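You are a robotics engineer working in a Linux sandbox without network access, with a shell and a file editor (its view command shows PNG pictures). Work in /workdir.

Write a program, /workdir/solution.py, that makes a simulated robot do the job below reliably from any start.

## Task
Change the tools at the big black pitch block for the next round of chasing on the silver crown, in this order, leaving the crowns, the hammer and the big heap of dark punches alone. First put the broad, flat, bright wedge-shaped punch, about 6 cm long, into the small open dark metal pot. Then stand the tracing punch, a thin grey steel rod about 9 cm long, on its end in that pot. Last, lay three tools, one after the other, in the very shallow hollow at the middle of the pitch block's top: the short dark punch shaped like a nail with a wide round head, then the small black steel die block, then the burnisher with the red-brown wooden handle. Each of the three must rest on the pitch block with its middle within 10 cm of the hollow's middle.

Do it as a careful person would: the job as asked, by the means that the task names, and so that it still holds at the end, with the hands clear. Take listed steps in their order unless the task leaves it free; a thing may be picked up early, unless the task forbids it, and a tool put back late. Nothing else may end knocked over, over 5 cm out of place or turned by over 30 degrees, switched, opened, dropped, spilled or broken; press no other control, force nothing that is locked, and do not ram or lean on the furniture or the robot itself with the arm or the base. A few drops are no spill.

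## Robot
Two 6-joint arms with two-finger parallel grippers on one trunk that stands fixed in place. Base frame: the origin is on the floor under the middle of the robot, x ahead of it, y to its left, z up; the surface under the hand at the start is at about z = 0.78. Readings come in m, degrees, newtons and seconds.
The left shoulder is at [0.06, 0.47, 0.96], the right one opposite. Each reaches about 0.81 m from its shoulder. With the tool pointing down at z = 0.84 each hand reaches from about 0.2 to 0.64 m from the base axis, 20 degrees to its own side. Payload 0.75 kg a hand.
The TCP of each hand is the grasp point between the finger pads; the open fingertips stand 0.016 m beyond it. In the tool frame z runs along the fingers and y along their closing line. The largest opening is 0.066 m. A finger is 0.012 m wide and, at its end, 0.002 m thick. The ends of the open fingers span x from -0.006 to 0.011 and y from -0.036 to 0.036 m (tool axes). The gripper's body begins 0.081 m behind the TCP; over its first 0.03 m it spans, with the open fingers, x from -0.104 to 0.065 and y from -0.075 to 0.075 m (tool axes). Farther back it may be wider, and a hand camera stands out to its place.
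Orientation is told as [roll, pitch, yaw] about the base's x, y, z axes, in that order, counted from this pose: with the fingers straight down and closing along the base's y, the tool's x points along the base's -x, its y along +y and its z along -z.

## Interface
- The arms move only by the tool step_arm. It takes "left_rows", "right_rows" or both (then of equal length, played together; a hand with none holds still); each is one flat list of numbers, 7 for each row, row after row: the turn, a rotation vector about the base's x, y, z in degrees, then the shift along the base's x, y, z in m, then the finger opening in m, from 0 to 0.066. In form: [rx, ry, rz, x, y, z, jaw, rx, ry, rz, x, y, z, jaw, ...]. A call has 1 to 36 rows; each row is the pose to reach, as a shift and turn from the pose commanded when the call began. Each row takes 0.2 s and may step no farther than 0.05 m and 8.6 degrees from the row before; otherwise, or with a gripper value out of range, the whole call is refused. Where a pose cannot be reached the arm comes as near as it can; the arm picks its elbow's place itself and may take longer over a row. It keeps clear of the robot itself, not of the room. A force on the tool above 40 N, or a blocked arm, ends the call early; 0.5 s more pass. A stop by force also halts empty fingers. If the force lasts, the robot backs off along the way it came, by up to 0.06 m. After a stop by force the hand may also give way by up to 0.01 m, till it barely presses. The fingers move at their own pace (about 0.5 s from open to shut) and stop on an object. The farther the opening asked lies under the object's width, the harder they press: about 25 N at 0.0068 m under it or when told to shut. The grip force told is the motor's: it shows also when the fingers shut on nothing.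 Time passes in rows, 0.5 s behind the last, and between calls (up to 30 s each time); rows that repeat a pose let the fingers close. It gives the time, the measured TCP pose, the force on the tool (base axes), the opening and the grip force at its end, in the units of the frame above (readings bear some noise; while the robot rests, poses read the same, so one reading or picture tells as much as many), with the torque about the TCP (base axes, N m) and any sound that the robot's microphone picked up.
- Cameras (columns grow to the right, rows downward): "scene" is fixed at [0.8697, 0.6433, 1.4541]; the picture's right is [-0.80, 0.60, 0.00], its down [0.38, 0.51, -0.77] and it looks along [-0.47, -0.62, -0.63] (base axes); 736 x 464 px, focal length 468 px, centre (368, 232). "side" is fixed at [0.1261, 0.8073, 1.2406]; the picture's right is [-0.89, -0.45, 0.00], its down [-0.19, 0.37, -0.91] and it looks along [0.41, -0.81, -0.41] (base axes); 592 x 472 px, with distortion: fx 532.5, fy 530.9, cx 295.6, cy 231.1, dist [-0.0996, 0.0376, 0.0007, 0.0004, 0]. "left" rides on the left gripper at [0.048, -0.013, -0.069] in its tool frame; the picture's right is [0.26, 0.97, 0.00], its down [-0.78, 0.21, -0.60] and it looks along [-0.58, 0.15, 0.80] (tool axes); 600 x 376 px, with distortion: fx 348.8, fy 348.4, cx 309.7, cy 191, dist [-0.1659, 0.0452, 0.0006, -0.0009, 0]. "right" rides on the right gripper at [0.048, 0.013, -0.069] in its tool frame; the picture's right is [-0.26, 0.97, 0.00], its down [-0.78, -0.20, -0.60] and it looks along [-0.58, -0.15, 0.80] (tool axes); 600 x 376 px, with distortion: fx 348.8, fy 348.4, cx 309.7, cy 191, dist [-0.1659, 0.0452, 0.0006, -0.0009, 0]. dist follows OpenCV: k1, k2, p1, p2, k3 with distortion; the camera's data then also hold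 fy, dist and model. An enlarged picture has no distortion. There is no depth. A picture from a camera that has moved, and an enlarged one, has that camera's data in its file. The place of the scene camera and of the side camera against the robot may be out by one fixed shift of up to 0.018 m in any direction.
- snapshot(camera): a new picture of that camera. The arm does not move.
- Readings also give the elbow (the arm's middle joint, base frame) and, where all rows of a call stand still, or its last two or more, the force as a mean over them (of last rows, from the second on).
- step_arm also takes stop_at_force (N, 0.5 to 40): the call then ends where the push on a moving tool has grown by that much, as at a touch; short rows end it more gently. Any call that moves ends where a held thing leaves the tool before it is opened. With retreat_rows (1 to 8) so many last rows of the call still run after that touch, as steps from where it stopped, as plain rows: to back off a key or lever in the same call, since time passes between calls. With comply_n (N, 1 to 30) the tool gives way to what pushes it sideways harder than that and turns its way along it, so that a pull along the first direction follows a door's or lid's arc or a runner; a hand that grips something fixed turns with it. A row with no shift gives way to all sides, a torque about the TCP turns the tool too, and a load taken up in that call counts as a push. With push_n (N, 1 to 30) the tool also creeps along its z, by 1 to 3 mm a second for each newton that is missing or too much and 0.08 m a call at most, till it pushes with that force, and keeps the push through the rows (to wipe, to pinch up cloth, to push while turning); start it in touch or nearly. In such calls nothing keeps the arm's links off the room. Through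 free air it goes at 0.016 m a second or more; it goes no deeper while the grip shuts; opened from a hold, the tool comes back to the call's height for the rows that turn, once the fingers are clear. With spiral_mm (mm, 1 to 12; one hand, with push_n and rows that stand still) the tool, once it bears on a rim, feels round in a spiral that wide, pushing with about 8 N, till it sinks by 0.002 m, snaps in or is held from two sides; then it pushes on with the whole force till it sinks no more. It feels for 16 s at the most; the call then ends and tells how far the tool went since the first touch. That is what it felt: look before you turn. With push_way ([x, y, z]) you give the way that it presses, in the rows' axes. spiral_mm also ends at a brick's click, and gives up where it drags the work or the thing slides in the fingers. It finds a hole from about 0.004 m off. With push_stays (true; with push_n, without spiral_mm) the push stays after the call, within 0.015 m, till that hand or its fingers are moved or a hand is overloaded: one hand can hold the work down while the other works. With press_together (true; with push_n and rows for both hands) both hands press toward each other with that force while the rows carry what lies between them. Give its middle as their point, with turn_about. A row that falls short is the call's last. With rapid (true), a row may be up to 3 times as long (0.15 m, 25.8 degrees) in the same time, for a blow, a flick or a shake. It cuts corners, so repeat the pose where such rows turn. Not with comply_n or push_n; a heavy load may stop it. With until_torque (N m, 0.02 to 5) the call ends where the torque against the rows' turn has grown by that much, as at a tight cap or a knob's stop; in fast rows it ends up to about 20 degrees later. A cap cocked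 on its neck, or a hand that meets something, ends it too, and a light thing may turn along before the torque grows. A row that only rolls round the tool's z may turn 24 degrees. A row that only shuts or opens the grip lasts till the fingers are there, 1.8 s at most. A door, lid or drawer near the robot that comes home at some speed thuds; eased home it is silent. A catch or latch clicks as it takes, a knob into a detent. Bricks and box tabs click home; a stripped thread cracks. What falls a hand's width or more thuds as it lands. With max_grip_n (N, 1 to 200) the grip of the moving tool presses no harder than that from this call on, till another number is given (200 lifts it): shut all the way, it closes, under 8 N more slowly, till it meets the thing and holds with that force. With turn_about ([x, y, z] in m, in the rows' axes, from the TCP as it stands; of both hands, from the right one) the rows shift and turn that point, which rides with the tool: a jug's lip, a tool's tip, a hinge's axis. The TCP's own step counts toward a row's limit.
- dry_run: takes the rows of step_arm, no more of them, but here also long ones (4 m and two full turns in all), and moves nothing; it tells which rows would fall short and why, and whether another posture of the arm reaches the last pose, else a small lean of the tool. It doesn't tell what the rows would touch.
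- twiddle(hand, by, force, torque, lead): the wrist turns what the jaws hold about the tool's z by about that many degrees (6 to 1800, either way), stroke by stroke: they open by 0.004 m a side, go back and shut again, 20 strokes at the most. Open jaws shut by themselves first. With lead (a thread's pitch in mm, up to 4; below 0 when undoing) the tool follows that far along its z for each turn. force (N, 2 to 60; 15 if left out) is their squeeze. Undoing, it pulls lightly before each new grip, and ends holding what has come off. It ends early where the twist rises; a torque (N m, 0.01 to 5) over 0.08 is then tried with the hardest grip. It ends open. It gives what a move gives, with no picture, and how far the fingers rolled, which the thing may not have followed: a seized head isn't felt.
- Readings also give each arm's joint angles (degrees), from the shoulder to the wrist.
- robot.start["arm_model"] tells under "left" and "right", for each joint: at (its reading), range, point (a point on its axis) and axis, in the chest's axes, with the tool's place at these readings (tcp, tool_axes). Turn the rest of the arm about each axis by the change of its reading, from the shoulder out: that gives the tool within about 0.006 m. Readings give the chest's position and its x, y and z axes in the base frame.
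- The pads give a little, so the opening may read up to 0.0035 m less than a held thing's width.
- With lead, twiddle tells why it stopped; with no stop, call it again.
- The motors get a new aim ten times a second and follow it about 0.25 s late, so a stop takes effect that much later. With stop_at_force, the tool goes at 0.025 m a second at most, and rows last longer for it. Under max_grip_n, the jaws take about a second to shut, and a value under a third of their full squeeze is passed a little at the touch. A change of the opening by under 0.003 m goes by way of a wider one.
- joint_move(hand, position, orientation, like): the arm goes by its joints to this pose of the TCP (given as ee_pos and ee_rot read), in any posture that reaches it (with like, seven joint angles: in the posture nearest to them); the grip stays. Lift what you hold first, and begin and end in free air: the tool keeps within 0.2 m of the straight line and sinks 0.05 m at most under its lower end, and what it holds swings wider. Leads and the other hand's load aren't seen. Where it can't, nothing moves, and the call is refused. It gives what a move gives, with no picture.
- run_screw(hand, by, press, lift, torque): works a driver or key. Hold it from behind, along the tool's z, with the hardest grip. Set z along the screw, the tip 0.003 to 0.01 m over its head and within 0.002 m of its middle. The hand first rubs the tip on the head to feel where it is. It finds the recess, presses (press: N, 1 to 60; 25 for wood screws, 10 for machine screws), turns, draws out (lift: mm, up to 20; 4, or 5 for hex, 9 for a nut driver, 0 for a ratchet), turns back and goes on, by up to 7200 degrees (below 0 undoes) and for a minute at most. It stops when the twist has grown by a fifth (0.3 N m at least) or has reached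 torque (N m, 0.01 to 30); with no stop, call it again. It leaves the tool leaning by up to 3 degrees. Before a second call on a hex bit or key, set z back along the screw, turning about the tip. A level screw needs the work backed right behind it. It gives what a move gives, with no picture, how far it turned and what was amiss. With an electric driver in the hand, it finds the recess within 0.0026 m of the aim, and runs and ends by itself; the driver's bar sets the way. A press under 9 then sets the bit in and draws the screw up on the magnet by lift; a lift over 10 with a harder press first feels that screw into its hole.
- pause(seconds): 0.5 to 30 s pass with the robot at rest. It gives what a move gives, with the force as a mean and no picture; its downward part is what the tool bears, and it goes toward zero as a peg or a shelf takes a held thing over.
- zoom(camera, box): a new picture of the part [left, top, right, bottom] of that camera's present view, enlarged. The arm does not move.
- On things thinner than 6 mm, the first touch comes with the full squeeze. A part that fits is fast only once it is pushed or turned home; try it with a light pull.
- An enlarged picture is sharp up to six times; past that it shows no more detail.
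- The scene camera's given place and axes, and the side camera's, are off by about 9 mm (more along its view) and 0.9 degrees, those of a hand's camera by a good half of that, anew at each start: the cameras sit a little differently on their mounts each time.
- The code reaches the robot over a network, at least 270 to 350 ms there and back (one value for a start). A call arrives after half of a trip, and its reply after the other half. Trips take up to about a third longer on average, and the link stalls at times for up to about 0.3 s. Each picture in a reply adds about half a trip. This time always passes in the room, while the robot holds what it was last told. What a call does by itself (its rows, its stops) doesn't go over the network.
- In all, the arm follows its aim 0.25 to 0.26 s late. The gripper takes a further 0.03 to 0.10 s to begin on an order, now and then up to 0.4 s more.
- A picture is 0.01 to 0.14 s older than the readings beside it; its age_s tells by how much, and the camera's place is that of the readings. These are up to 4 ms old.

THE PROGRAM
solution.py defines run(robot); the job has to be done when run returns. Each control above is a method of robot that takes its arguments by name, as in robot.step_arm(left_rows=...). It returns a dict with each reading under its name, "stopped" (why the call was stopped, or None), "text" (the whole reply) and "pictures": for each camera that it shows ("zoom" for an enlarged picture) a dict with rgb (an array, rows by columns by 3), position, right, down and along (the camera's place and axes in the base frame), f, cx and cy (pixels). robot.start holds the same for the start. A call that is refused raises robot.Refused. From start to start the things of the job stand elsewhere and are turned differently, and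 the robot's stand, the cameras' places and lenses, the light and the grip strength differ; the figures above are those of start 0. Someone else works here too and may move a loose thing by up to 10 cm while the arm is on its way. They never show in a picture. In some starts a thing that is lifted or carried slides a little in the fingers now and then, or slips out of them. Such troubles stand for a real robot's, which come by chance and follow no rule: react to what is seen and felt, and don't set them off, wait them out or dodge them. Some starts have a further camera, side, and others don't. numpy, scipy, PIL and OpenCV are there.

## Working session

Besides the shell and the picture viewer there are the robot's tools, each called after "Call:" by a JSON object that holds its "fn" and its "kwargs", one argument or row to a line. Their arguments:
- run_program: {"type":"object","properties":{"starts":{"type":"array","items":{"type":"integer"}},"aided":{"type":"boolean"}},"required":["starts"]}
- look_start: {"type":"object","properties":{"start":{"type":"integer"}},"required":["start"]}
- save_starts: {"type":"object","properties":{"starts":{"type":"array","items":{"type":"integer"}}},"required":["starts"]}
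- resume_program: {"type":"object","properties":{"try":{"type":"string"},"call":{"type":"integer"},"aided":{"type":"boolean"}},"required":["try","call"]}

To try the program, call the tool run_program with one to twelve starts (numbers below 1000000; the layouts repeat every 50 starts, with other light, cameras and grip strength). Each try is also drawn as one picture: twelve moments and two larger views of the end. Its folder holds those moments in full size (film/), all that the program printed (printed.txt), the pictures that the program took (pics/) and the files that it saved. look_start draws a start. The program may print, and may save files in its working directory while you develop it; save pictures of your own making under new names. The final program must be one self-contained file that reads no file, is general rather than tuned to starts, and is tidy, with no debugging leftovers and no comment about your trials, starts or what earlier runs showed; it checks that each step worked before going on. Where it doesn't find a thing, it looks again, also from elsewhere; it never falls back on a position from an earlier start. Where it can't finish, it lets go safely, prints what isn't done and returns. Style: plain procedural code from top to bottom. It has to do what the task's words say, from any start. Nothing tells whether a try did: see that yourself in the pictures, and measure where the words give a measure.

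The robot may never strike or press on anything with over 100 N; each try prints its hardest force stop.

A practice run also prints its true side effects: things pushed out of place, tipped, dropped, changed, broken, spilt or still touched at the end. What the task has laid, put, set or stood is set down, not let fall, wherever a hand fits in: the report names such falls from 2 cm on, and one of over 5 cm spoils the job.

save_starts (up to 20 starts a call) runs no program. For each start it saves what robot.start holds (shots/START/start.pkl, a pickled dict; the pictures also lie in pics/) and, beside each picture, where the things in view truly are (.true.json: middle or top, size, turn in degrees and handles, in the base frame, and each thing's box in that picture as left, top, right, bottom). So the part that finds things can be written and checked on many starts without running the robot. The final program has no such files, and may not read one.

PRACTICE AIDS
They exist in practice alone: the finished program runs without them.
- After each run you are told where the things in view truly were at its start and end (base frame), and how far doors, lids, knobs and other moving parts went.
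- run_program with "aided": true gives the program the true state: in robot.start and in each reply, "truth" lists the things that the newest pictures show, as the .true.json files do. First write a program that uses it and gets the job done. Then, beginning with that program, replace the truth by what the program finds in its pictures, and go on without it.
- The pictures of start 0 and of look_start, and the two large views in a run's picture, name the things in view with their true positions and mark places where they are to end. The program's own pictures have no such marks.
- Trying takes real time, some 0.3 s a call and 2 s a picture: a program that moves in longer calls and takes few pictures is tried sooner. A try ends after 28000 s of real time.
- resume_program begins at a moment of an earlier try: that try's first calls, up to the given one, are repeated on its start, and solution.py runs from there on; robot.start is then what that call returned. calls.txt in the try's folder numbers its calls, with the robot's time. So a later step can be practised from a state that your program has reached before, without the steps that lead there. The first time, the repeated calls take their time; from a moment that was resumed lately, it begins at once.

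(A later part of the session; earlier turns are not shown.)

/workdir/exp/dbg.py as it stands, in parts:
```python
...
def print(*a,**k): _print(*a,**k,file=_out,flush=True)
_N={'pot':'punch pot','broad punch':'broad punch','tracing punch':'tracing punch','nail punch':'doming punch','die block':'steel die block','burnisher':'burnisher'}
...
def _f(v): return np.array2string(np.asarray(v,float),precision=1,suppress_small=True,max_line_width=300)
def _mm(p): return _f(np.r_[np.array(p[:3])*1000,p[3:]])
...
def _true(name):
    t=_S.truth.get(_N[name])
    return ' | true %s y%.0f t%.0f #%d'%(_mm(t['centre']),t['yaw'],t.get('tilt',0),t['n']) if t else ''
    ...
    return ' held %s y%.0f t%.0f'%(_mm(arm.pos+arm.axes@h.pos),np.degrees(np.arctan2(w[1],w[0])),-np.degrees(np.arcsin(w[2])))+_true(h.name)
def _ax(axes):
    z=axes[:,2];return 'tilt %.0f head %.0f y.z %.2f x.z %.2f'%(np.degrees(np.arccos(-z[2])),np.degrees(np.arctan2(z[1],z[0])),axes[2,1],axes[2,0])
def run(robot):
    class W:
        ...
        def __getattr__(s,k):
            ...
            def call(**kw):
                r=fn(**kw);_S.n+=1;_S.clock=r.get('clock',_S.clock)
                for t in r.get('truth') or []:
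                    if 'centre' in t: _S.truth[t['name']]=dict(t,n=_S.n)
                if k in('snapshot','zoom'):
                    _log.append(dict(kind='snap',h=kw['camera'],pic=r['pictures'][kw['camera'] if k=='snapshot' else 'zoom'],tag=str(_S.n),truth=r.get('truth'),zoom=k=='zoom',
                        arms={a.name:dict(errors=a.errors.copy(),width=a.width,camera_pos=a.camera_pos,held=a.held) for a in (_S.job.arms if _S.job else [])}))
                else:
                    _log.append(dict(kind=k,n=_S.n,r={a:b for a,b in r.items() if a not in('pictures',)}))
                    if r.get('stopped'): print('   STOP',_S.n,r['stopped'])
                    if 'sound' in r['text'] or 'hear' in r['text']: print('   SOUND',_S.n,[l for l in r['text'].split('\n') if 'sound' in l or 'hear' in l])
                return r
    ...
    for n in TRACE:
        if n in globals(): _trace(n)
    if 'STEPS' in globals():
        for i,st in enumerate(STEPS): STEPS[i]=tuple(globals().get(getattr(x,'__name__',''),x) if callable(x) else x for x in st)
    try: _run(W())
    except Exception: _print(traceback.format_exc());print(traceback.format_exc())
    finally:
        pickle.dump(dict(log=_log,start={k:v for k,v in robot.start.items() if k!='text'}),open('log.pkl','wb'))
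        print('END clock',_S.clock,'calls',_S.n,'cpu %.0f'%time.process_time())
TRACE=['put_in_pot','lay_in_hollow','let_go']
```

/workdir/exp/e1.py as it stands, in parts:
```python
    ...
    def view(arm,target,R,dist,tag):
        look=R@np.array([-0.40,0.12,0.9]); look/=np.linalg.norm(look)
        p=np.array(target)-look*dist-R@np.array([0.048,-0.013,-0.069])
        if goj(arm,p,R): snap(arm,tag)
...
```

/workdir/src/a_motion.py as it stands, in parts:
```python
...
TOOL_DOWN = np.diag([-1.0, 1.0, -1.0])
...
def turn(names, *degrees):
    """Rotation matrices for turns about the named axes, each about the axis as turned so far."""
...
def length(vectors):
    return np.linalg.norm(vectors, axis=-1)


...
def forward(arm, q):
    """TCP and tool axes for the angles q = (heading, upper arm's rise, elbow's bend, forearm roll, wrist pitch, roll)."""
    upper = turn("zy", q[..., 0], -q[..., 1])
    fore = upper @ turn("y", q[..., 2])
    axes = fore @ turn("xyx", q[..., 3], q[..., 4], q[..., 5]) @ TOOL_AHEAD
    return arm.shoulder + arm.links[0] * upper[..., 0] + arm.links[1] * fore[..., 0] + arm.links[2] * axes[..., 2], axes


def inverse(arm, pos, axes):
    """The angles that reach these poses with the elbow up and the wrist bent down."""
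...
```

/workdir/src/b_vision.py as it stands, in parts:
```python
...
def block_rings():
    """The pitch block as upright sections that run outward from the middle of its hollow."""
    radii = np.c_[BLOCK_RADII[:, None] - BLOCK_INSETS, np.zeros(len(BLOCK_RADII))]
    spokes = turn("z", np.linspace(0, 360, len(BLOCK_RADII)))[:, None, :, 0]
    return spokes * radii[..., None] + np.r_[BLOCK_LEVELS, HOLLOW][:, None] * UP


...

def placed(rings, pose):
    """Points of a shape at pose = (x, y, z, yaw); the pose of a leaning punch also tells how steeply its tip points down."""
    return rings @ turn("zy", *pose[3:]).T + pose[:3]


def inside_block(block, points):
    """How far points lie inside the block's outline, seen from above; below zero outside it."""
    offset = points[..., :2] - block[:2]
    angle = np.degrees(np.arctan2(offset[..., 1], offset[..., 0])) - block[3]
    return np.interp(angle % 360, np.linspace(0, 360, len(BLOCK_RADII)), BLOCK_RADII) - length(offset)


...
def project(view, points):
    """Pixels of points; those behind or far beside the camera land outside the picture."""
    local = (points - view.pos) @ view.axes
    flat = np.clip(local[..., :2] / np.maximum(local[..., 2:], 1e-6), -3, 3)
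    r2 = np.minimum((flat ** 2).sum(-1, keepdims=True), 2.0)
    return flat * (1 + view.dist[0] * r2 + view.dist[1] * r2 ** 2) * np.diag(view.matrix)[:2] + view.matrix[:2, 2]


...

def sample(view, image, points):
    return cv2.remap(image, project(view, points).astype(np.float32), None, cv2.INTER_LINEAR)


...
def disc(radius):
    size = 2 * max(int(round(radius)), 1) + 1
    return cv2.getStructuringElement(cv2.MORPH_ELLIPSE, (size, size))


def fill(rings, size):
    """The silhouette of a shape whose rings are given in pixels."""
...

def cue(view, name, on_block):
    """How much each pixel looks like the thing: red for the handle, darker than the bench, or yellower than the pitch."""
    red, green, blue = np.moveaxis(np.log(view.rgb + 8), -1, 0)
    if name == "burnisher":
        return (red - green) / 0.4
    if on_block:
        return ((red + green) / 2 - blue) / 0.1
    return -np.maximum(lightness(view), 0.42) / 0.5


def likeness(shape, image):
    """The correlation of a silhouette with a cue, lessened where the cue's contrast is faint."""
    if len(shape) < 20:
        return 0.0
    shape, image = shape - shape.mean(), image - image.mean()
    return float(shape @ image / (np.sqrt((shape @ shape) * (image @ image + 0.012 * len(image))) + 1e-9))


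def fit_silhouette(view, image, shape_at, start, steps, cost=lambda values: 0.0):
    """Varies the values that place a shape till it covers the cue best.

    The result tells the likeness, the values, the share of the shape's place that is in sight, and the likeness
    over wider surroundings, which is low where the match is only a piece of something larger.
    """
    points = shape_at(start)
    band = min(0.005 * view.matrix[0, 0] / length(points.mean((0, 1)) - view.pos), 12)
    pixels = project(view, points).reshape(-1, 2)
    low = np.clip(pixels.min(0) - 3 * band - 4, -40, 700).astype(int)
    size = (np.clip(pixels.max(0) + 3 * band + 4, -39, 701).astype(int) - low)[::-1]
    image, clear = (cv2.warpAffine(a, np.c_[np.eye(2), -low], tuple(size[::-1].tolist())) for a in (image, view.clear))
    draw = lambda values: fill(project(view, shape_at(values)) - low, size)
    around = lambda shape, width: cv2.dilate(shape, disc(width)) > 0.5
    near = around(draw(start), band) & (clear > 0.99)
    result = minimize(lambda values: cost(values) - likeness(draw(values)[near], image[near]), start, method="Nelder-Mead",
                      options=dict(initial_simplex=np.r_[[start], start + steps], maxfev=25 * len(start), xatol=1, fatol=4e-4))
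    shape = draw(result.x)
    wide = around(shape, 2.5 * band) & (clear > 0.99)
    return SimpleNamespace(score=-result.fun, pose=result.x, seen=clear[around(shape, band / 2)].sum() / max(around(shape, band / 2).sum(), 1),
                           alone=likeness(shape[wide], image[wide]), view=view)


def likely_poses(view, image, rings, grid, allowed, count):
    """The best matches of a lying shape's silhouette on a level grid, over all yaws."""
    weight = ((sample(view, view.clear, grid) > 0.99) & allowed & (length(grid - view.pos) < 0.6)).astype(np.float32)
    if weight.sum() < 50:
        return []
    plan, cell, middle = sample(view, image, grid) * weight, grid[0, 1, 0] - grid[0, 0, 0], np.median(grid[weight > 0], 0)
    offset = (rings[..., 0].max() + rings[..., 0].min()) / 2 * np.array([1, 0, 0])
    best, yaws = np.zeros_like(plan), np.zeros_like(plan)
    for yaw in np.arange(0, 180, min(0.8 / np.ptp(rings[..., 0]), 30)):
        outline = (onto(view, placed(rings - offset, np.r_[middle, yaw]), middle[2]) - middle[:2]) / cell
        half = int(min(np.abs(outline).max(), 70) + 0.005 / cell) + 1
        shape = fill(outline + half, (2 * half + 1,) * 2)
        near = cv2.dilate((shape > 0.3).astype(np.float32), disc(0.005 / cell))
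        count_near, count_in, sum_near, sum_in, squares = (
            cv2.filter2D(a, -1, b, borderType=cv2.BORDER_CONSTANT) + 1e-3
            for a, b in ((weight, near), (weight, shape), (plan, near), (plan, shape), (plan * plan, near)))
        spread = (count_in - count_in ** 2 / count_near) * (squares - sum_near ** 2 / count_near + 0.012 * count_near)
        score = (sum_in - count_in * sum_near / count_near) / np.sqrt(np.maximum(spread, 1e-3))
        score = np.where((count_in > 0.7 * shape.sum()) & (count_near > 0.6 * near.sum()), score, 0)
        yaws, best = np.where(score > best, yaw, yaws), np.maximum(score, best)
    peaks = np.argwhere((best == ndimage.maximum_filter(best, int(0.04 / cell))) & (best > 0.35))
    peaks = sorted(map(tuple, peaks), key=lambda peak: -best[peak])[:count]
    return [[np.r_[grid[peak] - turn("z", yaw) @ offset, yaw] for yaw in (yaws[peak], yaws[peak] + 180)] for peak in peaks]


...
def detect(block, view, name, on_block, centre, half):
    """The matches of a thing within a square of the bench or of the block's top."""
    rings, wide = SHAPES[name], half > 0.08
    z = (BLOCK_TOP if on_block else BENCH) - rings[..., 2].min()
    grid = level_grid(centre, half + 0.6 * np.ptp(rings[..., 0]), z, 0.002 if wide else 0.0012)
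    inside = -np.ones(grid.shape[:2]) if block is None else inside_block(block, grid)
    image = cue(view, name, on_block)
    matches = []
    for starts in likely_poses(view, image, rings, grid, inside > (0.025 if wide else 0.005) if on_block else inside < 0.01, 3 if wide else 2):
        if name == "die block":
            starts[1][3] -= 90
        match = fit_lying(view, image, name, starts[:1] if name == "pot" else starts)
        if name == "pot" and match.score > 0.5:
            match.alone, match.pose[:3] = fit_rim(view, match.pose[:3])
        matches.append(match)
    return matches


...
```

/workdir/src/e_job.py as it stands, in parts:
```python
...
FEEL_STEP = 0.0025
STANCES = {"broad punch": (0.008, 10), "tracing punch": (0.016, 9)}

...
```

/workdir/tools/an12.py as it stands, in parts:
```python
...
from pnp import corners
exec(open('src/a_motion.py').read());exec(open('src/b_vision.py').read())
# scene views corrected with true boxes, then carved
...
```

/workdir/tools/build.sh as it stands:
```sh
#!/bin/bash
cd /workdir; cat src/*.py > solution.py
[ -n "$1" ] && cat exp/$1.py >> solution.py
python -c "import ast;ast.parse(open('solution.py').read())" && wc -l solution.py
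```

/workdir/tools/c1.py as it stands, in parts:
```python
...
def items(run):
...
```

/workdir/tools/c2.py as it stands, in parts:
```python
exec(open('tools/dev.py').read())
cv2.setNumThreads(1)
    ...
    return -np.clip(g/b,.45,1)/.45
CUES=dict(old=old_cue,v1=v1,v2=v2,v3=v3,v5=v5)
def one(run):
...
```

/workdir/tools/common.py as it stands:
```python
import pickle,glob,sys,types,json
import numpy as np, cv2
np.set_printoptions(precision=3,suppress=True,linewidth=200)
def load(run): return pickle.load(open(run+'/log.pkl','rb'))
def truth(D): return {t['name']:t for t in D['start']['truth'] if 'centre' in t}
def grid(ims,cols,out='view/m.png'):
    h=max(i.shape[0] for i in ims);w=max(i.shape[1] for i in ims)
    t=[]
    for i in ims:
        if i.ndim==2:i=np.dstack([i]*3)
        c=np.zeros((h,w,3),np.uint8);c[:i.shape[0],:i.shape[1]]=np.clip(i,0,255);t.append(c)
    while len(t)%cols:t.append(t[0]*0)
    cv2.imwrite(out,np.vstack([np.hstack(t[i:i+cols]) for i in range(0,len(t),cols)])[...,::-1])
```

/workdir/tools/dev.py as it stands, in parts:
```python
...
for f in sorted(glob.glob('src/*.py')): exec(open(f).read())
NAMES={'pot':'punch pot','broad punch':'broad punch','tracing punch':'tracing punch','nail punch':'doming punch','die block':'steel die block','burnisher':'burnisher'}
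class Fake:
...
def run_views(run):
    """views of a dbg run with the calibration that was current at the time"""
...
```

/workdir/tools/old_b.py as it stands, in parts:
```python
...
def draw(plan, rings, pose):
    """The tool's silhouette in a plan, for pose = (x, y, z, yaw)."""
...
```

View /workdir/view/m.png

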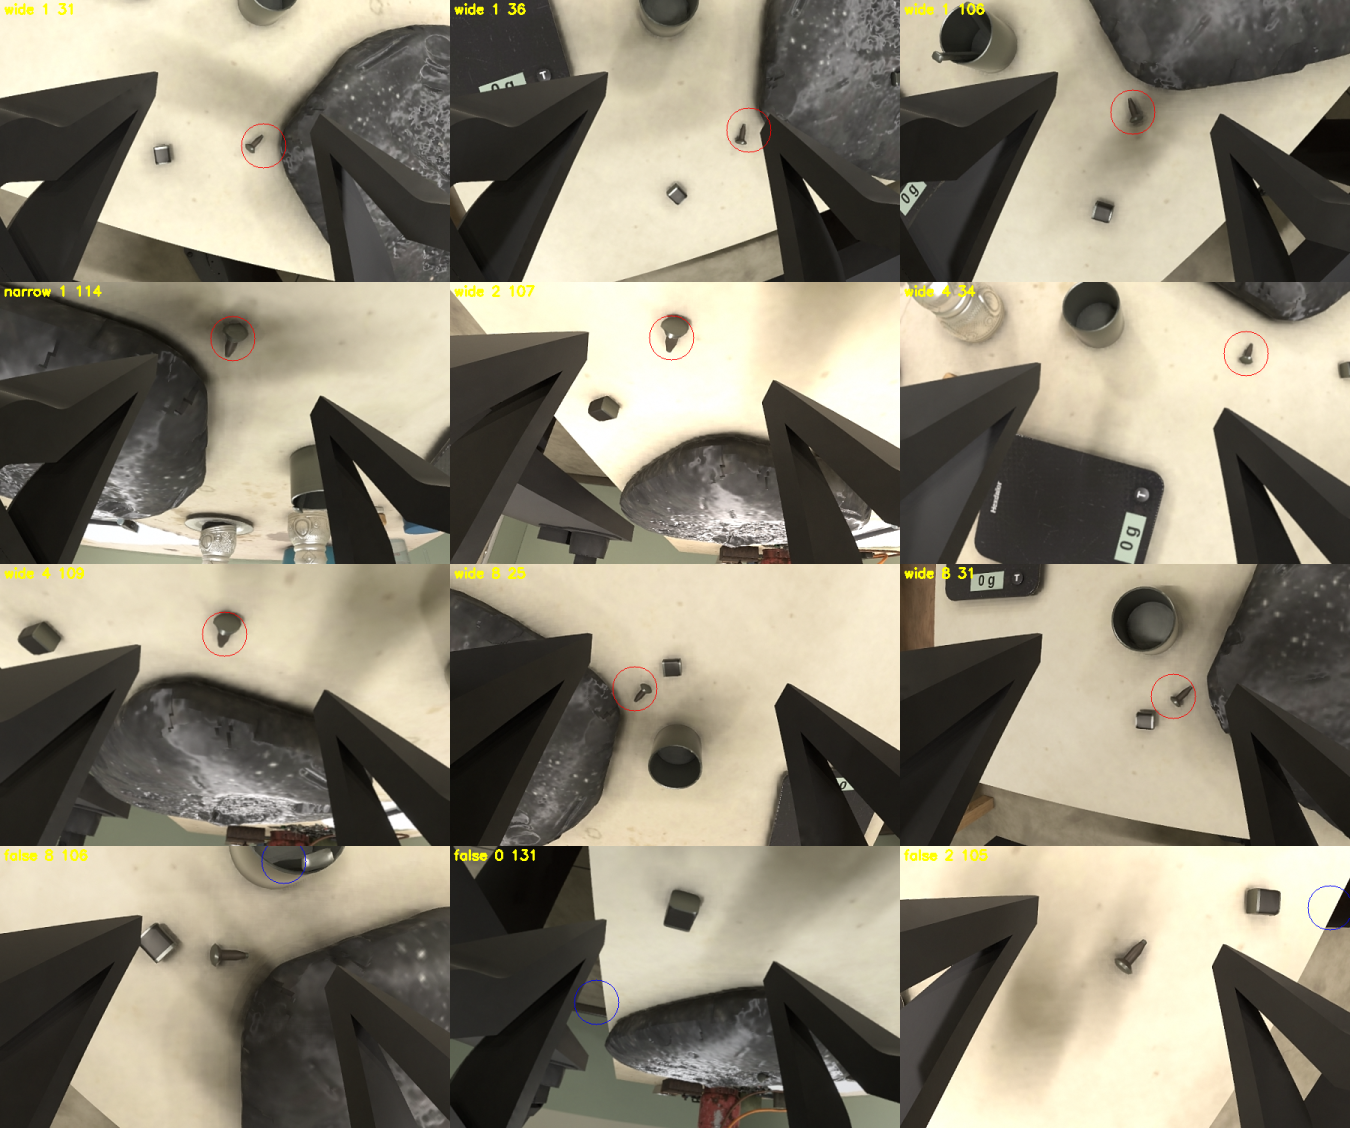

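```bash
cd /workdir && cp -r src src_ctx2 && python - <<'EOF'
s=open('src/b_vision.py').read()
a=s.index('def cue(view');b=s.index('def likeness')
s=s[:a]+'''def cue(view, name, on_block):
    """How much each pixel looks like the thing: the tint of its steel or wood, or plain darkness against the bench."""
    return np.log(view.rgb + 8) @ np.float32(TINTS[name] if on_block or name == "burnisher" else (-0.48, -0.48, -0.48))


def bare(block, view, on_block):
    """Which pixels show the block's top, or else may show the bench."""
    if block is None:
        return view.clear > 0.99
    covered = fill(project(view, placed(block_rings(), block)), view.clear.shape)
    return view.clear * (cv2.erode(covered, disc(6)) if on_block else 1 - cv2.dilate(covered, disc(4))) > 0.99


'''+s[b:]
s=s.replace('''

def placed(rings''','''# Weights of the logarithms of red, green and blue that tell a thing from the pitch.
TINTS = {"broad punch": (-8, 18, -10), "tracing punch": (-8, 18, -10), "nail punch": (3, 7, -10), "die block": (4, 8, -12),
         "burnisher": (2.5, -2.5, 0)}


def placed(rings''')
s=s.replace('''    image, clear = (cv2.warpAffine(a, np.c_[np.eye(2), -low], tuple(size[::-1].tolist())) for a in (image, view.clear))
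''','''    image = cv2.warpAffine(image, np.c_[np.eye(2), -low], tuple(size[::-1].tolist()), flags=cv2.INTER_NEAREST, borderValue=np.nan)
    clear = np.isfinite(image)
''').replace("near = around(draw(start), band) & (clear > 0.99)","near = around(draw(start), band) & clear").replace("2.5 * band) & (clear > 0.99)","2.5 * band) & clear")
s=s.replace('''def likely_poses(view, image, rings, grid, allowed, count):''','''def likely_poses(view, image, rings, grid, count):''')
s=s.replace('''    weight = ((sample(view, view.clear, grid) > 0.99) & allowed & (length(grid - view.pos) < 0.6)).astype(np.float32)
''','''    plan = sample(view, image, grid)
    weight = (np.isfinite(plan) & (length(grid - view.pos) < 0.6)).astype(np.float32)
''').replace("plan, cell, middle = sample(view, image, grid) * weight,","plan, cell, middle = np.nan_to_num(plan - np.nanmean(plan)) * weight,")
s=s.replace("None, cv2.INTER_LINEAR)","None, cv2.INTER_LINEAR, borderValue=beyond)").replace("def sample(view, image, points):","def sample(view, image, points, beyond=0.0):").replace("    plan = sample(view, image, grid)\n","    plan = sample(view, image, grid, np.nan)\n")
s=s.replace("(count_near > 0.6 * near.sum()), score, 0)","(count_near > 0.6 * near.sum()), score * (count_near / near.sum()) ** 0.5, 0)")
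s=s.replace("ndimage.maximum_filter(best, int(0.04 / cell))","ndimage.maximum_filter(best, int(0.8 * np.ptp(rings[..., 0]) / cell))")
s=s.replace('''    inside = -np.ones(grid.shape[:2]) if block is None else inside_block(block, grid)
    image = cue(view, name, on_block)
''','''    image = np.where(bare(block, view, on_block), cue(view, name, on_block), np.float32("nan"))
''').replace("likely_poses(view, image, rings, grid, inside > (0.025 if wide else 0.005) if on_block else inside < 0.01, 3 if wide else 2)","likely_poses(view, image, rings, grid, 4 if wide else 2)")
open('src/b_vision.py','w').write(s)
s=open('src/e_job.py').read()
s=s.replace('"tracing punch": (0.016, 9)}','"tracing punch": (0.021, 6)}')
open('src/e_job.py','w').write(s)
s=open('tools/c2.py').read()
s=s.replace("CUES=dict(old=old_cue,v1=v1,v2=v2,v3=v3,v5=v5)","""def v6(view,name,ob):
    g=view.rgb.mean(-1)+8;b=cv2.GaussianBlur(cv2.dilate(g,np.ones((41,41))),(0,0),10)
    return -np.log(np.maximum(g,.3*b))/.7
CUES=dict(v1=old_cue,v5=v5,v6=v6)""")
open('tools/c2.py','w').write(s)
EOF
time python tools/c2.py 2>&1 | sed 's/np.float64//g'
```

```text
nail punch v1 narrow 36 [0.61 0.68 0.78 0.83] yaw [ 0.72  4.23 71.12] wide 79 [0.74 0.81 0.85] [0.73 0.83 0.86] false [((0.7), 0.66), ((0.69), 0.65), ((0.71), 0.63), ((0.67), 0.72), ((0.69), 0.61)]
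nail punch v5 narrow 36 [0.   0.57 0.7  0.76] yaw [0.98 2.23 3.92] wide 79 [0.64 0.74 0.81] [0.61 0.74 0.8 ] false [((0.65), 0.62), ((0.64), 0.62), ((0.64), 0.59), ((0.61), 0.54), ((0.59), 0.59)]
nail punch v6 narrow 36 [0.62 0.67 0.77 0.82] yaw [ 0.71  4.31 73.72] wide 79 [0.73 0.81 0.85] [0.72 0.82 0.86] false [((0.67), 0.64), ((0.63), 0.58), ((0.62), 0.57), ((0.62), 0.58), ((0.61), 0.58)]
die block v1 narrow 26 [0.75 0.76 0.8  0.83] yaw [1.09 2.69 3.98] wide 53 [0.69 0.8  0.83] [0.78 0.85 0.88] false [((0.72), 0.78), ((0.68), 0.69), ((0.65), 0.64), ((0.65), 0.59), ((0.63), 0.59)]
die block v5 narrow 26 [0.75 0.78 0.83 0.84] yaw [1.63 3.72 4.01] wide 53 [0.73 0.82 0.84] [0.78 0.85 0.87] false [((0.8), 0.65), ((0.67), 0.66), ((0.66), 0.7), ((0.65), 0.66), ((0.64), 0.6)]
die block v6 narrow 26 [0.79 0.8  0.82 0.85] yaw [1.   3.13 3.6 ] wide 53 [0.72 0.82 0.85] [0.8  0.87 0.89] false [((0.68), 0.63), ((0.6), 0.66), ((0.6), 0.64), ((0.61), 0.55), ((0.6), 0.59)]
real	3m19.056s
user	6m14.529s
sys	0m6.267s
```

```bash
cd /workdir && python - <<'EOF'
s=open('src/b_vision.py').read()
a=s.index('def cue(view');b=s.index('def bare')
s=s[:a]+'''def cue(view, name, on_block):
    """How much each pixel looks like the thing: the tint of its steel or wood, or plain darkness against the bench."""
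    if on_block or name == "burnisher":
        return np.log(view.rgb + 8) @ np.float32(TINTS[name])
    grey = view.rgb.mean(-1) + 8
    return -np.log(np.maximum(grey, 0.3 * cv2.GaussianBlur(cv2.dilate(grey, np.ones((41, 41))), (0, 0), 10))) / 0.7


'''+s[b:]
open('src/b_vision.py','w').write(s)
EOF
python - <<'EOF'
exec(open('tools/dev.py').read())
ims=[]
for run in '012_start0 012_start1 013_start2 013_start3 013_start4 013_start6 013_start7 013_start8 013_start9 017_start2 017_start9'.split():
    V,b,D=run_views(run)
    ks=[k for k,v in V.items() if v.truth.get('tracing punch',{}).get('centre',[0,0,1])[2]<.83 and 'punch pot' in v.truth and not (v.arm.held and run<'017')]
    for k in ks[:1] if run<'017' else ks[:3]:
        v=V[k];t=v.truth['tracing punch'];p=project(v,np.r_[v.truth['punch pot']['centre'][:2],.835]).astype(int);z=1.5 if run<'017' else 1
        im=cv2.warpAffine(v.rgb,np.array([[z,0,150-z*p[0]],[0,z,150-z*p[1]]],float),(300,300));im=np.ascontiguousarray(im.astype(np.uint8));cv2.putText(im,'%s %d t%d'%(run[-1],k,t['tilt']),(3,14),0,.5,(255,0,0),1);ims.append(im)
grid(ims,5)
EOF
```

```text
(no output)
```

View /workdir/view/m.png

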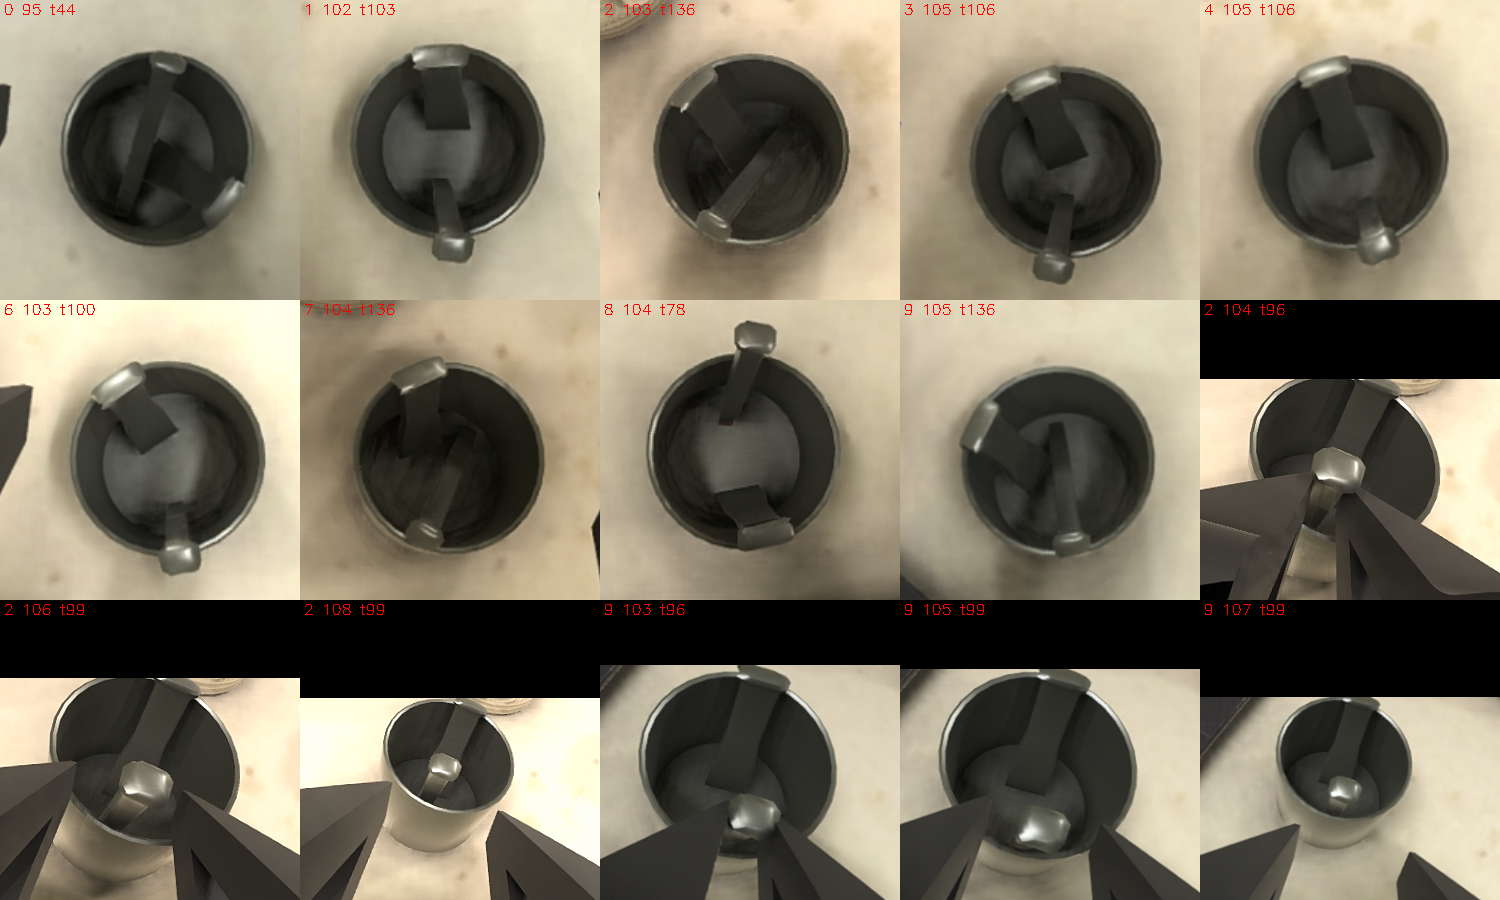

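```bash
cd /workdir && python - <<'EOF'
s=open('exp/dbg.py').read()
s=s.replace("""                    if 'centre' in t: _S.truth[t['name']]=dict(t,n=_S.n)
""","""                    if 'centre' in t:
                        o=_S.truth.get(t['name']);busy=[_N[a.held.name] for a in (_S.job.arms if _S.job else []) if a.held]
                        if o and t['name'] in _N.values() and t['name'] not in busy and length(np.subtract(t['centre'],o['centre']))>0.009: print('   MOVED',t['name'],'#%d-%d'%(o['n'],_S.n),_mm(o['centre']),_mm(t['centre']),'yaw',o['yaw'],t['yaw'],'tilt',o.get('tilt'),t.get('tilt'))
                        _S.truth[t['name']]=dict(t,n=_S.n)
                if k=='step_arm' and _S.job: _inhand(r)
""")
s=s.replace("def _ax(axes)","""def _inhand(r):
    for a in _S.job.arms:
        t=a.held and _S.truth.get(_N[a.held.name])
        if t and t['n']==_S.n:
            p,ax=forward(a,inverse(a,np.array(r[a.name+'_ee_pos']),turn('zyx',*r[a.name+'_ee_rot'][::-1])@TOOL_DOWN)+a.errors[:6])
            c=(t['centre']-p)@ax*1000;o=getattr(a.held,'mon',None)
            if o is None or length(c-o)>3.5: print('   INHAND',a.held.name,'#%d'%_S.n,_f(c),'believed',_f(a.held.pos*1000),'w %.1f'%(r[a.name+'_grip_width']*1000),'' if o is None else 'SLID');a.held.mon=c
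def _ax(axes)""")
s=s.replace("        print('END clock'","        print('FINAL',' ; '.join(n[:5]+_true(n) for n in _N))\n        print('END clock'")
open('exp/dbg.py','w').write(s)
EOF
tools/build.sh dbg
```

```text
1143 solution.py
```

Call:
{"fn": "run_program", "kwargs": {
  "starts": [60,61,62,63,64,65,66,67,68,69],
  "aided": true
}}

```text
start 60: the program ran to its end; ended at 418 s after 209 calls; force stops 0; side effects: none; picture: runs/018_start60/film.png
truly, at the start (base frame, m): broad punch middle [0.48, 0.08, 0.854], turned -90.0 degrees; punch pot middle [0.712, 0.345, 0.807], turned -26.0 degrees; tracing punch middle [0.44, -0.04, 0.854], turned -90.0 degrees; punch pot top [0.712, 0.345, 0.784], turned -26.0 degrees; doming punch middle [0.442, 0.368, 0.785], turned 89.0 degrees; pitch block hollow top [0.555, 0.022, 0.842], turned 90.0 degrees; steel die block middle [0.394, 0.322, 0.788], turned 109.0 degrees; burnisher middle [0.638, -0.397, 0.788], turned -105.0 degrees; pitch block middle [0.518, 0.023, 0.819], turned 90.0 degrees; silver offcut middle [0.544, 0.055, 0.843], turned 90.0 degrees; middle left upper drawer middle [0.477, -0.175, 0.637], slid to 0.0 (shut 0.0, open 0.34)
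truly, at the end (base frame, m): broad punch middle [0.721, 0.335, 0.812], turned 132.0 degrees; punch pot middle [0.712, 0.345, 0.807], turned -25.0 degrees; tracing punch middle [0.698, 0.366, 0.824], turned -39.0 degrees; punch pot top [0.712, 0.345, 0.784], turned -25.0 degrees; doming punch middle [0.575, 0.067, 0.848], turned 119.0 degrees; pitch block hollow top [0.555, 0.022, 0.842], turned 90.0 degrees; steel die block middle [0.555, 0.007, 0.85], turned 45.0 degrees; burnisher middle [0.638, -0.397, 0.788], turned -105.0 degrees; stub punch middle [0.821, -0.591, 0.79], turned 111.0 degrees; round punch middle [0.787, -0.629, 0.782], turned -99.0 degrees; round punch middle [0.796, -0.631, 0.784], turned -97.0 degrees; liner punch middle [0.806, -0.627, 0.783], turned -96.0 degrees; round punch middle [0.87, -0.539, 0.782], turned 130.0 degrees; green plastic cap middle [0.772, -0.665, 0.785], turned -111.0 degrees; round punch middle [0.842, -0.63, 0.783], turned -38.0 degrees; liner punch middle [0.813, -0.663, 0.783], turned -105.0 degrees
truly, parts that move: middle left upper drawer slides from 0 (shut) to 340 (open) mm: 0 at the start, 0 to 0 on the way, 0 at the end; scale tare button slides from 0 (shut) to 2 (open) mm: -0 at the start, -0 to -0 on the way, -0 at the end; far left upper drawer slides from 0 (shut) to 340 (open) mm: 0 at the start, 0 to 0 on the way, 0 at the end

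start 61: the program ran to its end; ended at 399 s after 208 calls; force stops 0; side effects: none; picture: runs/018_start61/film.png
truly, at the start (base frame, m): broad punch middle [0.48, 0.08, 0.854], turned -90.0 degrees; punch pot middle [0.75, 0.406, 0.807], turned 85.0 degrees; tracing punch middle [0.44, -0.04, 0.854], turned -90.0 degrees; punch pot top [0.75, 0.406, 0.784], turned 85.0 degrees; doming punch middle [0.519, 0.316, 0.785], turned 68.0 degrees; pitch block hollow top [0.555, 0.022, 0.842], turned 90.0 degrees; steel die block middle [0.416, 0.325, 0.788], turned -87.0 degrees; burnisher middle [0.495, -0.398, 0.788], turned 177.0 degrees; pitch block middle [0.518, 0.023, 0.819], turned 90.0 degrees
truly, at the end (base frame, m): broad punch middle [0.77, 0.398, 0.815], turned 157.0 degrees; punch pot middle [0.75, 0.406, 0.807], turned 85.0 degrees; tracing punch middle [0.742, 0.414, 0.817], turned -20.0 degrees; punch pot top [0.75, 0.406, 0.784], turned 85.0 degrees; doming punch middle [0.579, 0.069, 0.848], turned 119.0 degrees; pitch block hollow top [0.555, 0.022, 0.842], turned 90.0 degrees; steel die block middle [0.557, 0.01, 0.85], turned -59.0 degrees; burnisher middle [0.553, -0.036, 0.862], turned 15.0 degrees; scale tare button middle [0.594, 0.535, 0.799], slid to -0.0 (shut 0.0, open 0.002)
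truly, parts that move: scale tare button slides from 0 (shut) to 2 (open) mm: -0 at the start, -0 to -0 on the way, -0 at the end; far left upper drawer slides from 0 (shut) to 340 (open) mm: 0 at the start, 0 to 0 on the way, 0 at the end

start 62: the program ran to its end; ended at 402 s after 218 calls; force stops 0; side effects: none; picture: runs/018_start62/film.png
truly, at the start (base frame, m): broad punch middle [0.43, 0.08, 0.854], turned -90.0 degrees; punch pot middle [0.69, 0.382, 0.807], turned -146.0 degrees; tracing punch middle [0.39, -0.04, 0.854], turned -90.0 degrees; punch pot top [0.69, 0.382, 0.784], turned -146.0 degrees; doming punch middle [0.437, 0.321, 0.785], turned -44.0 degrees; pitch block hollow top [0.505, 0.022, 0.842], turned 90.0 degrees; steel die block middle [0.366, 0.429, 0.788], turned 43.0 degrees; burnisher middle [0.447, -0.335, 0.788], turned -112.0 degrees; pitch block middle [0.468, 0.023, 0.819], turned 90.0 degrees; silver offcut middle [0.494, 0.055, 0.843], turned 90.0 degrees
truly, at the end (base frame, m): broad punch middle [0.704, 0.374, 0.813], turned 151.0 degrees; punch pot middle [0.689, 0.383, 0.807], turned -145.0 degrees; tracing punch middle [0.672, 0.4, 0.824], turned -32.0 degrees; punch pot top [0.689, 0.383, 0.784], turned -145.0 degrees; doming punch middle [0.523, 0.061, 0.848], turned -84.0 degrees; pitch block hollow top [0.505, 0.022, 0.842], turned 90.0 degrees; steel die block middle [0.505, 0.007, 0.85], turned -165.0 degrees; burnisher middle [0.509, -0.042, 0.861], turned -165.0 degrees; scale tare button middle [0.544, 0.535, 0.799], slid to -0.0 (shut 0.0, open 0.002); scale middle [0.63, 0.59, 0.789], turned -90.0 degrees
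truly, parts that move: scale tare button slides from 0 (shut) to 2 (open) mm: -0 at the start, -0 to -0 on the way, -0 at the end; far left upper drawer slides from 0 (shut) to 340 (open) mm: 0 at the start, 0 to 0 on the way, 0 at the end; middle left upper drawer slides from 0 (shut) to 340 (open) mm: 0 at the start, 0 to 0 on the way, 0 at the end

start 63: the program ran to its end; ended at 408 s after 210 calls; force stops 0; side effects: none; picture: runs/018_start63/film.png
truly, at the start (base frame, m): broad punch middle [0.48, 0.03, 0.854], turned -90.0 degrees; punch pot middle [0.67, 0.309, 0.807], turned -70.0 degrees; tracing punch middle [0.44, -0.09, 0.854], turned -90.0 degrees; punch pot top [0.67, 0.309, 0.784], turned -70.0 degrees; doming punch middle [0.445, 0.342, 0.785], turned 55.0 degrees; pitch block hollow top [0.555, -0.028, 0.842], turned 90.0 degrees; steel die block middle [0.374, 0.281, 0.788], turned 42.0 degrees; burnisher middle [0.497, -0.411, 0.788], turned -160.0 degrees; pitch block middle [0.518, -0.027, 0.819], turned 90.0 degrees; middle left upper drawer middle [0.477, -0.225, 0.637], slid to 0.0 (shut 0.0, open 0.34)
truly, at the end (base frame, m): broad punch middle [0.68, 0.296, 0.813], turned 128.0 degrees; punch pot middle [0.67, 0.31, 0.807], turned -69.0 degrees; tracing punch middle [0.654, 0.329, 0.824], turned -51.0 degrees; punch pot top [0.67, 0.31, 0.784], turned -69.0 degrees; doming punch middle [0.556, 0.038, 0.847], turned 164.0 degrees; pitch block hollow top [0.555, -0.028, 0.842], turned 90.0 degrees; steel die block middle [0.544, -0.04, 0.85], turned 135.0 degrees; burnisher middle [0.553, -0.087, 0.862], turned 15.0 degrees; scale middle [0.68, 0.54, 0.789], turned -90.0 degrees
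truly, parts that move: middle left upper drawer slides from 0 (shut) to 340 (open) mm: 0 at the start, 0 to 0 on the way, 0 at the end; scale tare button slides from 0 (shut) to 2 (open) mm: -0 at the start, -0 to -0 on the way, -0 at the end; far left upper drawer slides from 0 (shut) to 340 (open) mm: 0 at the start, 0 to 0 on the way, 0 at the end

start 64: the program ran to its end; ended at 397 s after 203 calls; force stops 0; side effects: none; picture: runs/018_start64/film.png
truly, at the start (base frame, m): broad punch middle [0.48, 0.08, 0.854], turned -90.0 degrees; punch pot middle [0.643, 0.359, 0.807], turned -130.0 degrees; tracing punch middle [0.44, -0.04, 0.854], turned -90.0 degrees; punch pot top [0.643, 0.359, 0.784], turned -130.0 degrees; doming punch middle [0.523, 0.342, 0.785], turned -125.0 degrees; pitch block hollow top [0.555, 0.022, 0.842], turned 90.0 degrees; steel die block middle [0.419, 0.389, 0.788], turned 77.0 degrees; burnisher middle [0.559, -0.472, 0.788], turned -38.0 degrees; pitch block middle [0.518, 0.023, 0.819], turned 90.0 degrees
truly, at the end (base frame, m): broad punch middle [0.654, 0.346, 0.813], turned 130.0 degrees; punch pot middle [0.643, 0.359, 0.807], turned -130.0 degrees; tracing punch middle [0.631, 0.38, 0.824], turned -31.0 degrees; punch pot top [0.643, 0.359, 0.784], turned -130.0 degrees; doming punch middle [0.555, 0.091, 0.847], turned -32.0 degrees; pitch block hollow top [0.555, 0.022, 0.842], turned 90.0 degrees; steel die block middle [0.573, 0.021, 0.851], turned 134.0 degrees; burnisher middle [0.553, -0.025, 0.862], turned 1.0 degrees; scale tare button middle [0.594, 0.535, 0.799], slid to -0.0 (shut 0.0, open 0.002); scale middle [0.68, 0.59, 0.789], turned -90.0 degrees
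truly, parts that move: scale tare button slides from 0 (shut) to 2 (open) mm: -0 at the start, -0 to -0 on the way, -0 at the end; far left upper drawer slides from 0 (shut) to 340 (open) mm: 0 at the start, 0 to 0 on the way, 0 at the end

start 65: the program ran to its end; ended at 402 s after 210 calls; force stops 0; side effects: none; picture: runs/018_start65/film.png
truly, at the start (base frame, m): broad punch middle [0.48, 0.13, 0.854], turned -90.0 degrees; punch pot middle [0.73, 0.426, 0.807], turned 95.0 degrees; tracing punch middle [0.44, 0.01, 0.854], turned -90.0 degrees; punch pot top [0.73, 0.426, 0.784], turned 95.0 degrees; doming punch middle [0.538, 0.384, 0.785], turned 167.0 degrees; pitch block hollow top [0.555, 0.072, 0.842], turned 90.0 degrees; steel die block middle [0.339, 0.42, 0.788], turned -145.0 degrees; burnisher middle [0.513, -0.463, 0.788], turned -90.0 degrees; pitch block middle [0.518, 0.073, 0.819], turned 90.0 degrees; silver offcut middle [0.544, 0.105, 0.843], turned 90.0 degrees; scale tare button middle [0.594, 0.585, 0.799], slid to -0.0 (shut 0.0, open 0.002)
truly, at the end (base frame, m): broad punch middle [0.743, 0.421, 0.812], turned 157.0 degrees; punch pot middle [0.73, 0.426, 0.807], turned 94.0 degrees; tracing punch middle [0.711, 0.442, 0.824], turned -10.0 degrees; punch pot top [0.73, 0.426, 0.784], turned 94.0 degrees; doming punch middle [0.577, 0.118, 0.848], turned 119.0 degrees; pitch block hollow top [0.555, 0.072, 0.842], turned 90.0 degrees; steel die block middle [0.558, 0.057, 0.85], turned 29.0 degrees; burnisher middle [0.563, 0.01, 0.862], turned 31.0 degrees; scale tare button middle [0.594, 0.585, 0.799], slid to -0.0 (shut 0.0, open 0.002); silver offcut middle [0.544, 0.105, 0.843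], turned 90.0 degrees
truly, parts that move: scale tare button slides from 0 (shut) to 2 (open) mm: -0 at the start, -0 to -0 on the way, -0 at the end; wooden box lid turns from 0 (shut) to 100 (open) degrees: -0 at the start, -0 to -0 on the way, -0 at the end

start 66: the program ran to its end; ended at 390 s after 203 calls; force stops 0; side effects: none; picture: runs/018_start66/film.png
truly, at the start (base frame, m): broad punch middle [0.48, 0.03, 0.854], turned -90.0 degrees; punch pot middle [0.63, 0.388, 0.807], turned 39.0 degrees; tracing punch middle [0.44, -0.09, 0.854], turned -90.0 degrees; punch pot top [0.63, 0.388, 0.784], turned 39.0 degrees; doming punch middle [0.533, 0.298, 0.785], turned 5.0 degrees; pitch block hollow top [0.555, -0.028, 0.842], turned 90.0 degrees; steel die block middle [0.407, 0.373, 0.788], turned 59.0 degrees; burnisher middle [0.559, -0.412, 0.788], turned 95.0 degrees; pitch block middle [0.518, -0.027, 0.819], turned 90.0 degrees; silver offcut middle [0.544, 0.005, 0.843], turned 90.0 degrees
truly, at the end (base frame, m): broad punch middle [0.641, 0.375, 0.813], turned 130.0 degrees; punch pot middle [0.63, 0.388, 0.807], turned 39.0 degrees; tracing punch middle [0.617, 0.41, 0.824], turned -48.0 degrees; punch pot top [0.63, 0.388, 0.784], turned 39.0 degrees; doming punch middle [0.562, 0.036, 0.847], turned -32.0 degrees; pitch block hollow top [0.555, -0.028, 0.842], turned 90.0 degrees; steel die block middle [0.545, -0.041, 0.85], turned -47.0 degrees; burnisher middle [0.556, -0.087, 0.862], turned 15.0 degrees; scale tare button middle [0.594, 0.485, 0.799], slid to -0.0 (shut 0.0, open 0.002); scale middle [0.68, 0.54, 0.789], turned -90.0 degrees
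truly, parts that move: scale tare button slides from 0 (shut) to 2 (open) mm: -0 at the start, -0 to -0 on the way, -0 at the end; far left upper drawer slides from 0 (shut) to 340 (open) mm: 0 at the start, 0 to 0 on the way, 0 at the end; middle left upper drawer slides from 0 (shut) to 340 (open) mm: 0 at the start, 0 to 0 on the way, 0 at the end

start 67: the program ran to its end; ended at 411 s after 216 calls; force stops 2, the hardest at 40 N; side effects: none; picture: runs/018_start67/film.png
truly, at the start (base frame, m): broad punch middle [0.48, 0.03, 0.854], turned -90.0 degrees; punch pot middle [0.507, 0.374, 0.807], turned -8.0 degrees; tracing punch middle [0.44, -0.09, 0.854], turned -90.0 degrees; punch pot top [0.507, 0.374, 0.784], turned -8.0 degrees; doming punch middle [0.427, 0.301, 0.785], turned -92.0 degrees; pitch block hollow top [0.555, -0.028, 0.842], turned 90.0 degrees; steel die block middle [0.359, 0.306, 0.788], turned 150.0 degrees; burnisher middle [0.645, -0.38, 0.788], turned -65.0 degrees; pitch block middle [0.518, -0.027, 0.819], turned 90.0 degrees; silver offcut middle [0.544, 0.005, 0.843], turned 90.0 degrees; scale tare button middle [0.594, 0.485, 0.799], slid to -0.0 (shut 0.0, open 0.002)
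truly, at the end (base frame, m): broad punch middle [0.505, 0.357, 0.813], turned 82.0 degrees; punch pot middle [0.507, 0.374, 0.807], turned -8.0 degrees; tracing punch middle [0.51, 0.4, 0.824], turned -100.0 degrees; punch pot top [0.507, 0.374, 0.784], turned -8.0 degrees; doming punch middle [0.56, 0.037, 0.847], turned 138.0 degrees; pitch block hollow top [0.555, -0.028, 0.842], turned 90.0 degrees; steel die block middle [0.543, -0.04, 0.85], turned 45.0 degrees; burnisher middle [0.553, -0.089, 0.862], turned 17.0 degrees; scale tare button middle [0.594, 0.485, 0.799], slid to -0.0 (shut 0.0, open 0.002); scale middle [0.68, 0.54, 0.789], turned -90.0 degrees
truly, parts that move: scale tare button slides from 0 (shut) to 2 (open) mm: -0 at the start, -0 to -0 on the way, -0 at the end; middle left upper drawer slides from 0 (shut) to 340 (open) mm: 0 at the start, 0 to 0 on the way, 0 at the end

start 68: the program ran to its end; ended at 396 s after 207 calls; force stops 0; side effects: none; picture: runs/018_start68/film.png
truly, at the start (base frame, m): broad punch middle [0.53, 0.08, 0.854], turned -90.0 degrees; punch pot middle [0.782, 0.407, 0.807], turned -51.0 degrees; tracing punch middle [0.49, -0.04, 0.854], turned -90.0 degrees; punch pot top [0.782, 0.407, 0.784], turned -51.0 degrees; doming punch middle [0.555, 0.348, 0.785], turned 108.0 degrees; pitch block hollow top [0.605, 0.022, 0.842], turned 90.0 degrees; steel die block middle [0.445, 0.318, 0.788], turned 59.0 degrees; burnisher middle [0.541, -0.322, 0.788], turned 150.0 degrees; pitch block middle [0.568, 0.023, 0.819], turned 90.0 degrees; silver offcut middle [0.594, 0.055, 0.843], turned 90.0 degrees
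truly, at the end (base frame, m): broad punch middle [0.794, 0.403, 0.812], turned 161.0 degrees; punch pot middle [0.781, 0.407, 0.807], turned -52.0 degrees; tracing punch middle [0.76, 0.42, 0.824], turned -28.0 degrees; punch pot top [0.781, 0.407, 0.784], turned -52.0 degrees; doming punch middle [0.614, 0.087, 0.847], turned 150.0 degrees; pitch block hollow top [0.605, 0.022, 0.842], turned 90.0 degrees; steel die block middle [0.585, 0.009, 0.85], turned 135.0 degrees; burnisher middle [0.574, -0.04, 0.871], turned 15.0 degrees; scale tare button middle [0.644, 0.535, 0.799], slid to -0.0 (shut 0.0, open 0.002)
truly, parts that move: middle left upper drawer slides from 0 (shut) to 340 (open) mm: 0 at the start, 0 to 0 on the way, 0 at the end; scale tare button slides from 0 (shut) to 2 (open) mm: -0 at the start, -0 to -0 on the way, -0 at the end; far left upper drawer slides from 0 (shut) to 340 (open) mm: 0 at the start, 0 to 0 on the way, 0 at the end

start 69: the program ran to its end; ended at 271 s after 138 calls; force stops 0; side effects: none; picture: runs/018_start69/film.png
truly, at the start (base frame, m): broad punch middle [0.48, 0.08, 0.854], turned -90.0 degrees; punch pot middle [0.559, 0.382, 0.807], turned 128.0 degrees; tracing punch middle [0.44, -0.04, 0.854], turned -90.0 degrees; punch pot top [0.559, 0.382, 0.784], turned 128.0 degrees; doming punch middle [0.463, 0.38, 0.785], turned 166.0 degrees; pitch block hollow top [0.555, 0.022, 0.842], turned 90.0 degrees; steel die block middle [0.405, 0.403, 0.788], turned 132.0 degrees; burnisher middle [0.626, -0.434, 0.788], turned 1.0 degrees; pitch block middle [0.518, 0.023, 0.819], turned 90.0 degrees; silver offcut middle [0.544, 0.055, 0.843], turned 90.0 degrees
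truly, at the end (base frame, m): broad punch middle [0.569, 0.374, 0.812], turned 139.0 degrees; punch pot middle [0.558, 0.383, 0.807], turned 128.0 degrees; tracing punch middle [0.541, 0.402, 0.824], turned -37.0 degrees; punch pot top [0.558, 0.383, 0.784], turned 128.0 degrees; doming punch middle [0.572, 0.092, 0.848], turned 152.0 degrees; pitch block hollow top [0.555, 0.022, 0.842], turned 90.0 degrees; steel die block middle [0.405, 0.403, 0.788], turned 132.0 degrees; burnisher middle [0.626, -0.434, 0.788], turned 1.0 degrees; silver offcut middle [0.544, 0.055, 0.843], turned 90.0 degrees; pitch block middle [0.518, 0.023, 0.819], turned 90.0 degrees; silver crown middle [0.93, 0.16, 0.853], turned -90.0 degrees; silver offering plate middle [0.93, 0.16, 0.788], turned -90.0 degrees; finished hollow crown middle [0.88, 0.36, 0.841], turned -90.0 degrees
truly, parts that move: scale tare button slides from 0 (shut) to 2 (open) mm: -0 at the start, -0 to -0 on the way, -0 at the end; far left upper drawer slides from 0 (shut) to 340 (open) mm: 0 at the start, 0 to 0 on the way, 0 at the end; middle left upper drawer slides from 0 (shut) to 340 (open) mm: 0 at the start, 0 to 0 on the way, 0 at the end
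Traceback (most recent call last):
  File "solution.py", line 1137, in run
    try: _run(W())
         ~~~~^^^^^
  File "solution.py", line 1049, in run
    if arm is None or put(job, arm) or arm.held:
                      ~~~^^^^^^^^^^
  File "solution.py", line 1072, in w
    try: r=fn(*a,**k)
           ~~^^^^^^^^
  File "solution.py", line 1034, in lay_in_hollow
    see(job, look_at(job, arm, middle, 0.2), held.name)
    ~~~^^^^^^^^^^^^^^^^^^^^^^^^^^^^^^^^^^^^^^^^^^^^^^^^
  File "solution.py", line 1072, in w
    try: r=fn(*a,**k)
           ~~^^^^^^^^
  File "solution.py", line 770, in see
    calibrate(job)
    ~~~~~~~~~^^^^^
  File "solution.py", line 678, in calibrate
    settle_pose(thing, place)
    ~~~~~~~~~~~^^^^^^^^^^^^^^
  File "solution.py", line 687, in settle_pose
    sight = axes @ sighting.place / length(sighting.place)
            ^^^^
UnboundLocalError: cannot access local variable 'axes' where it is not associated with a value
```

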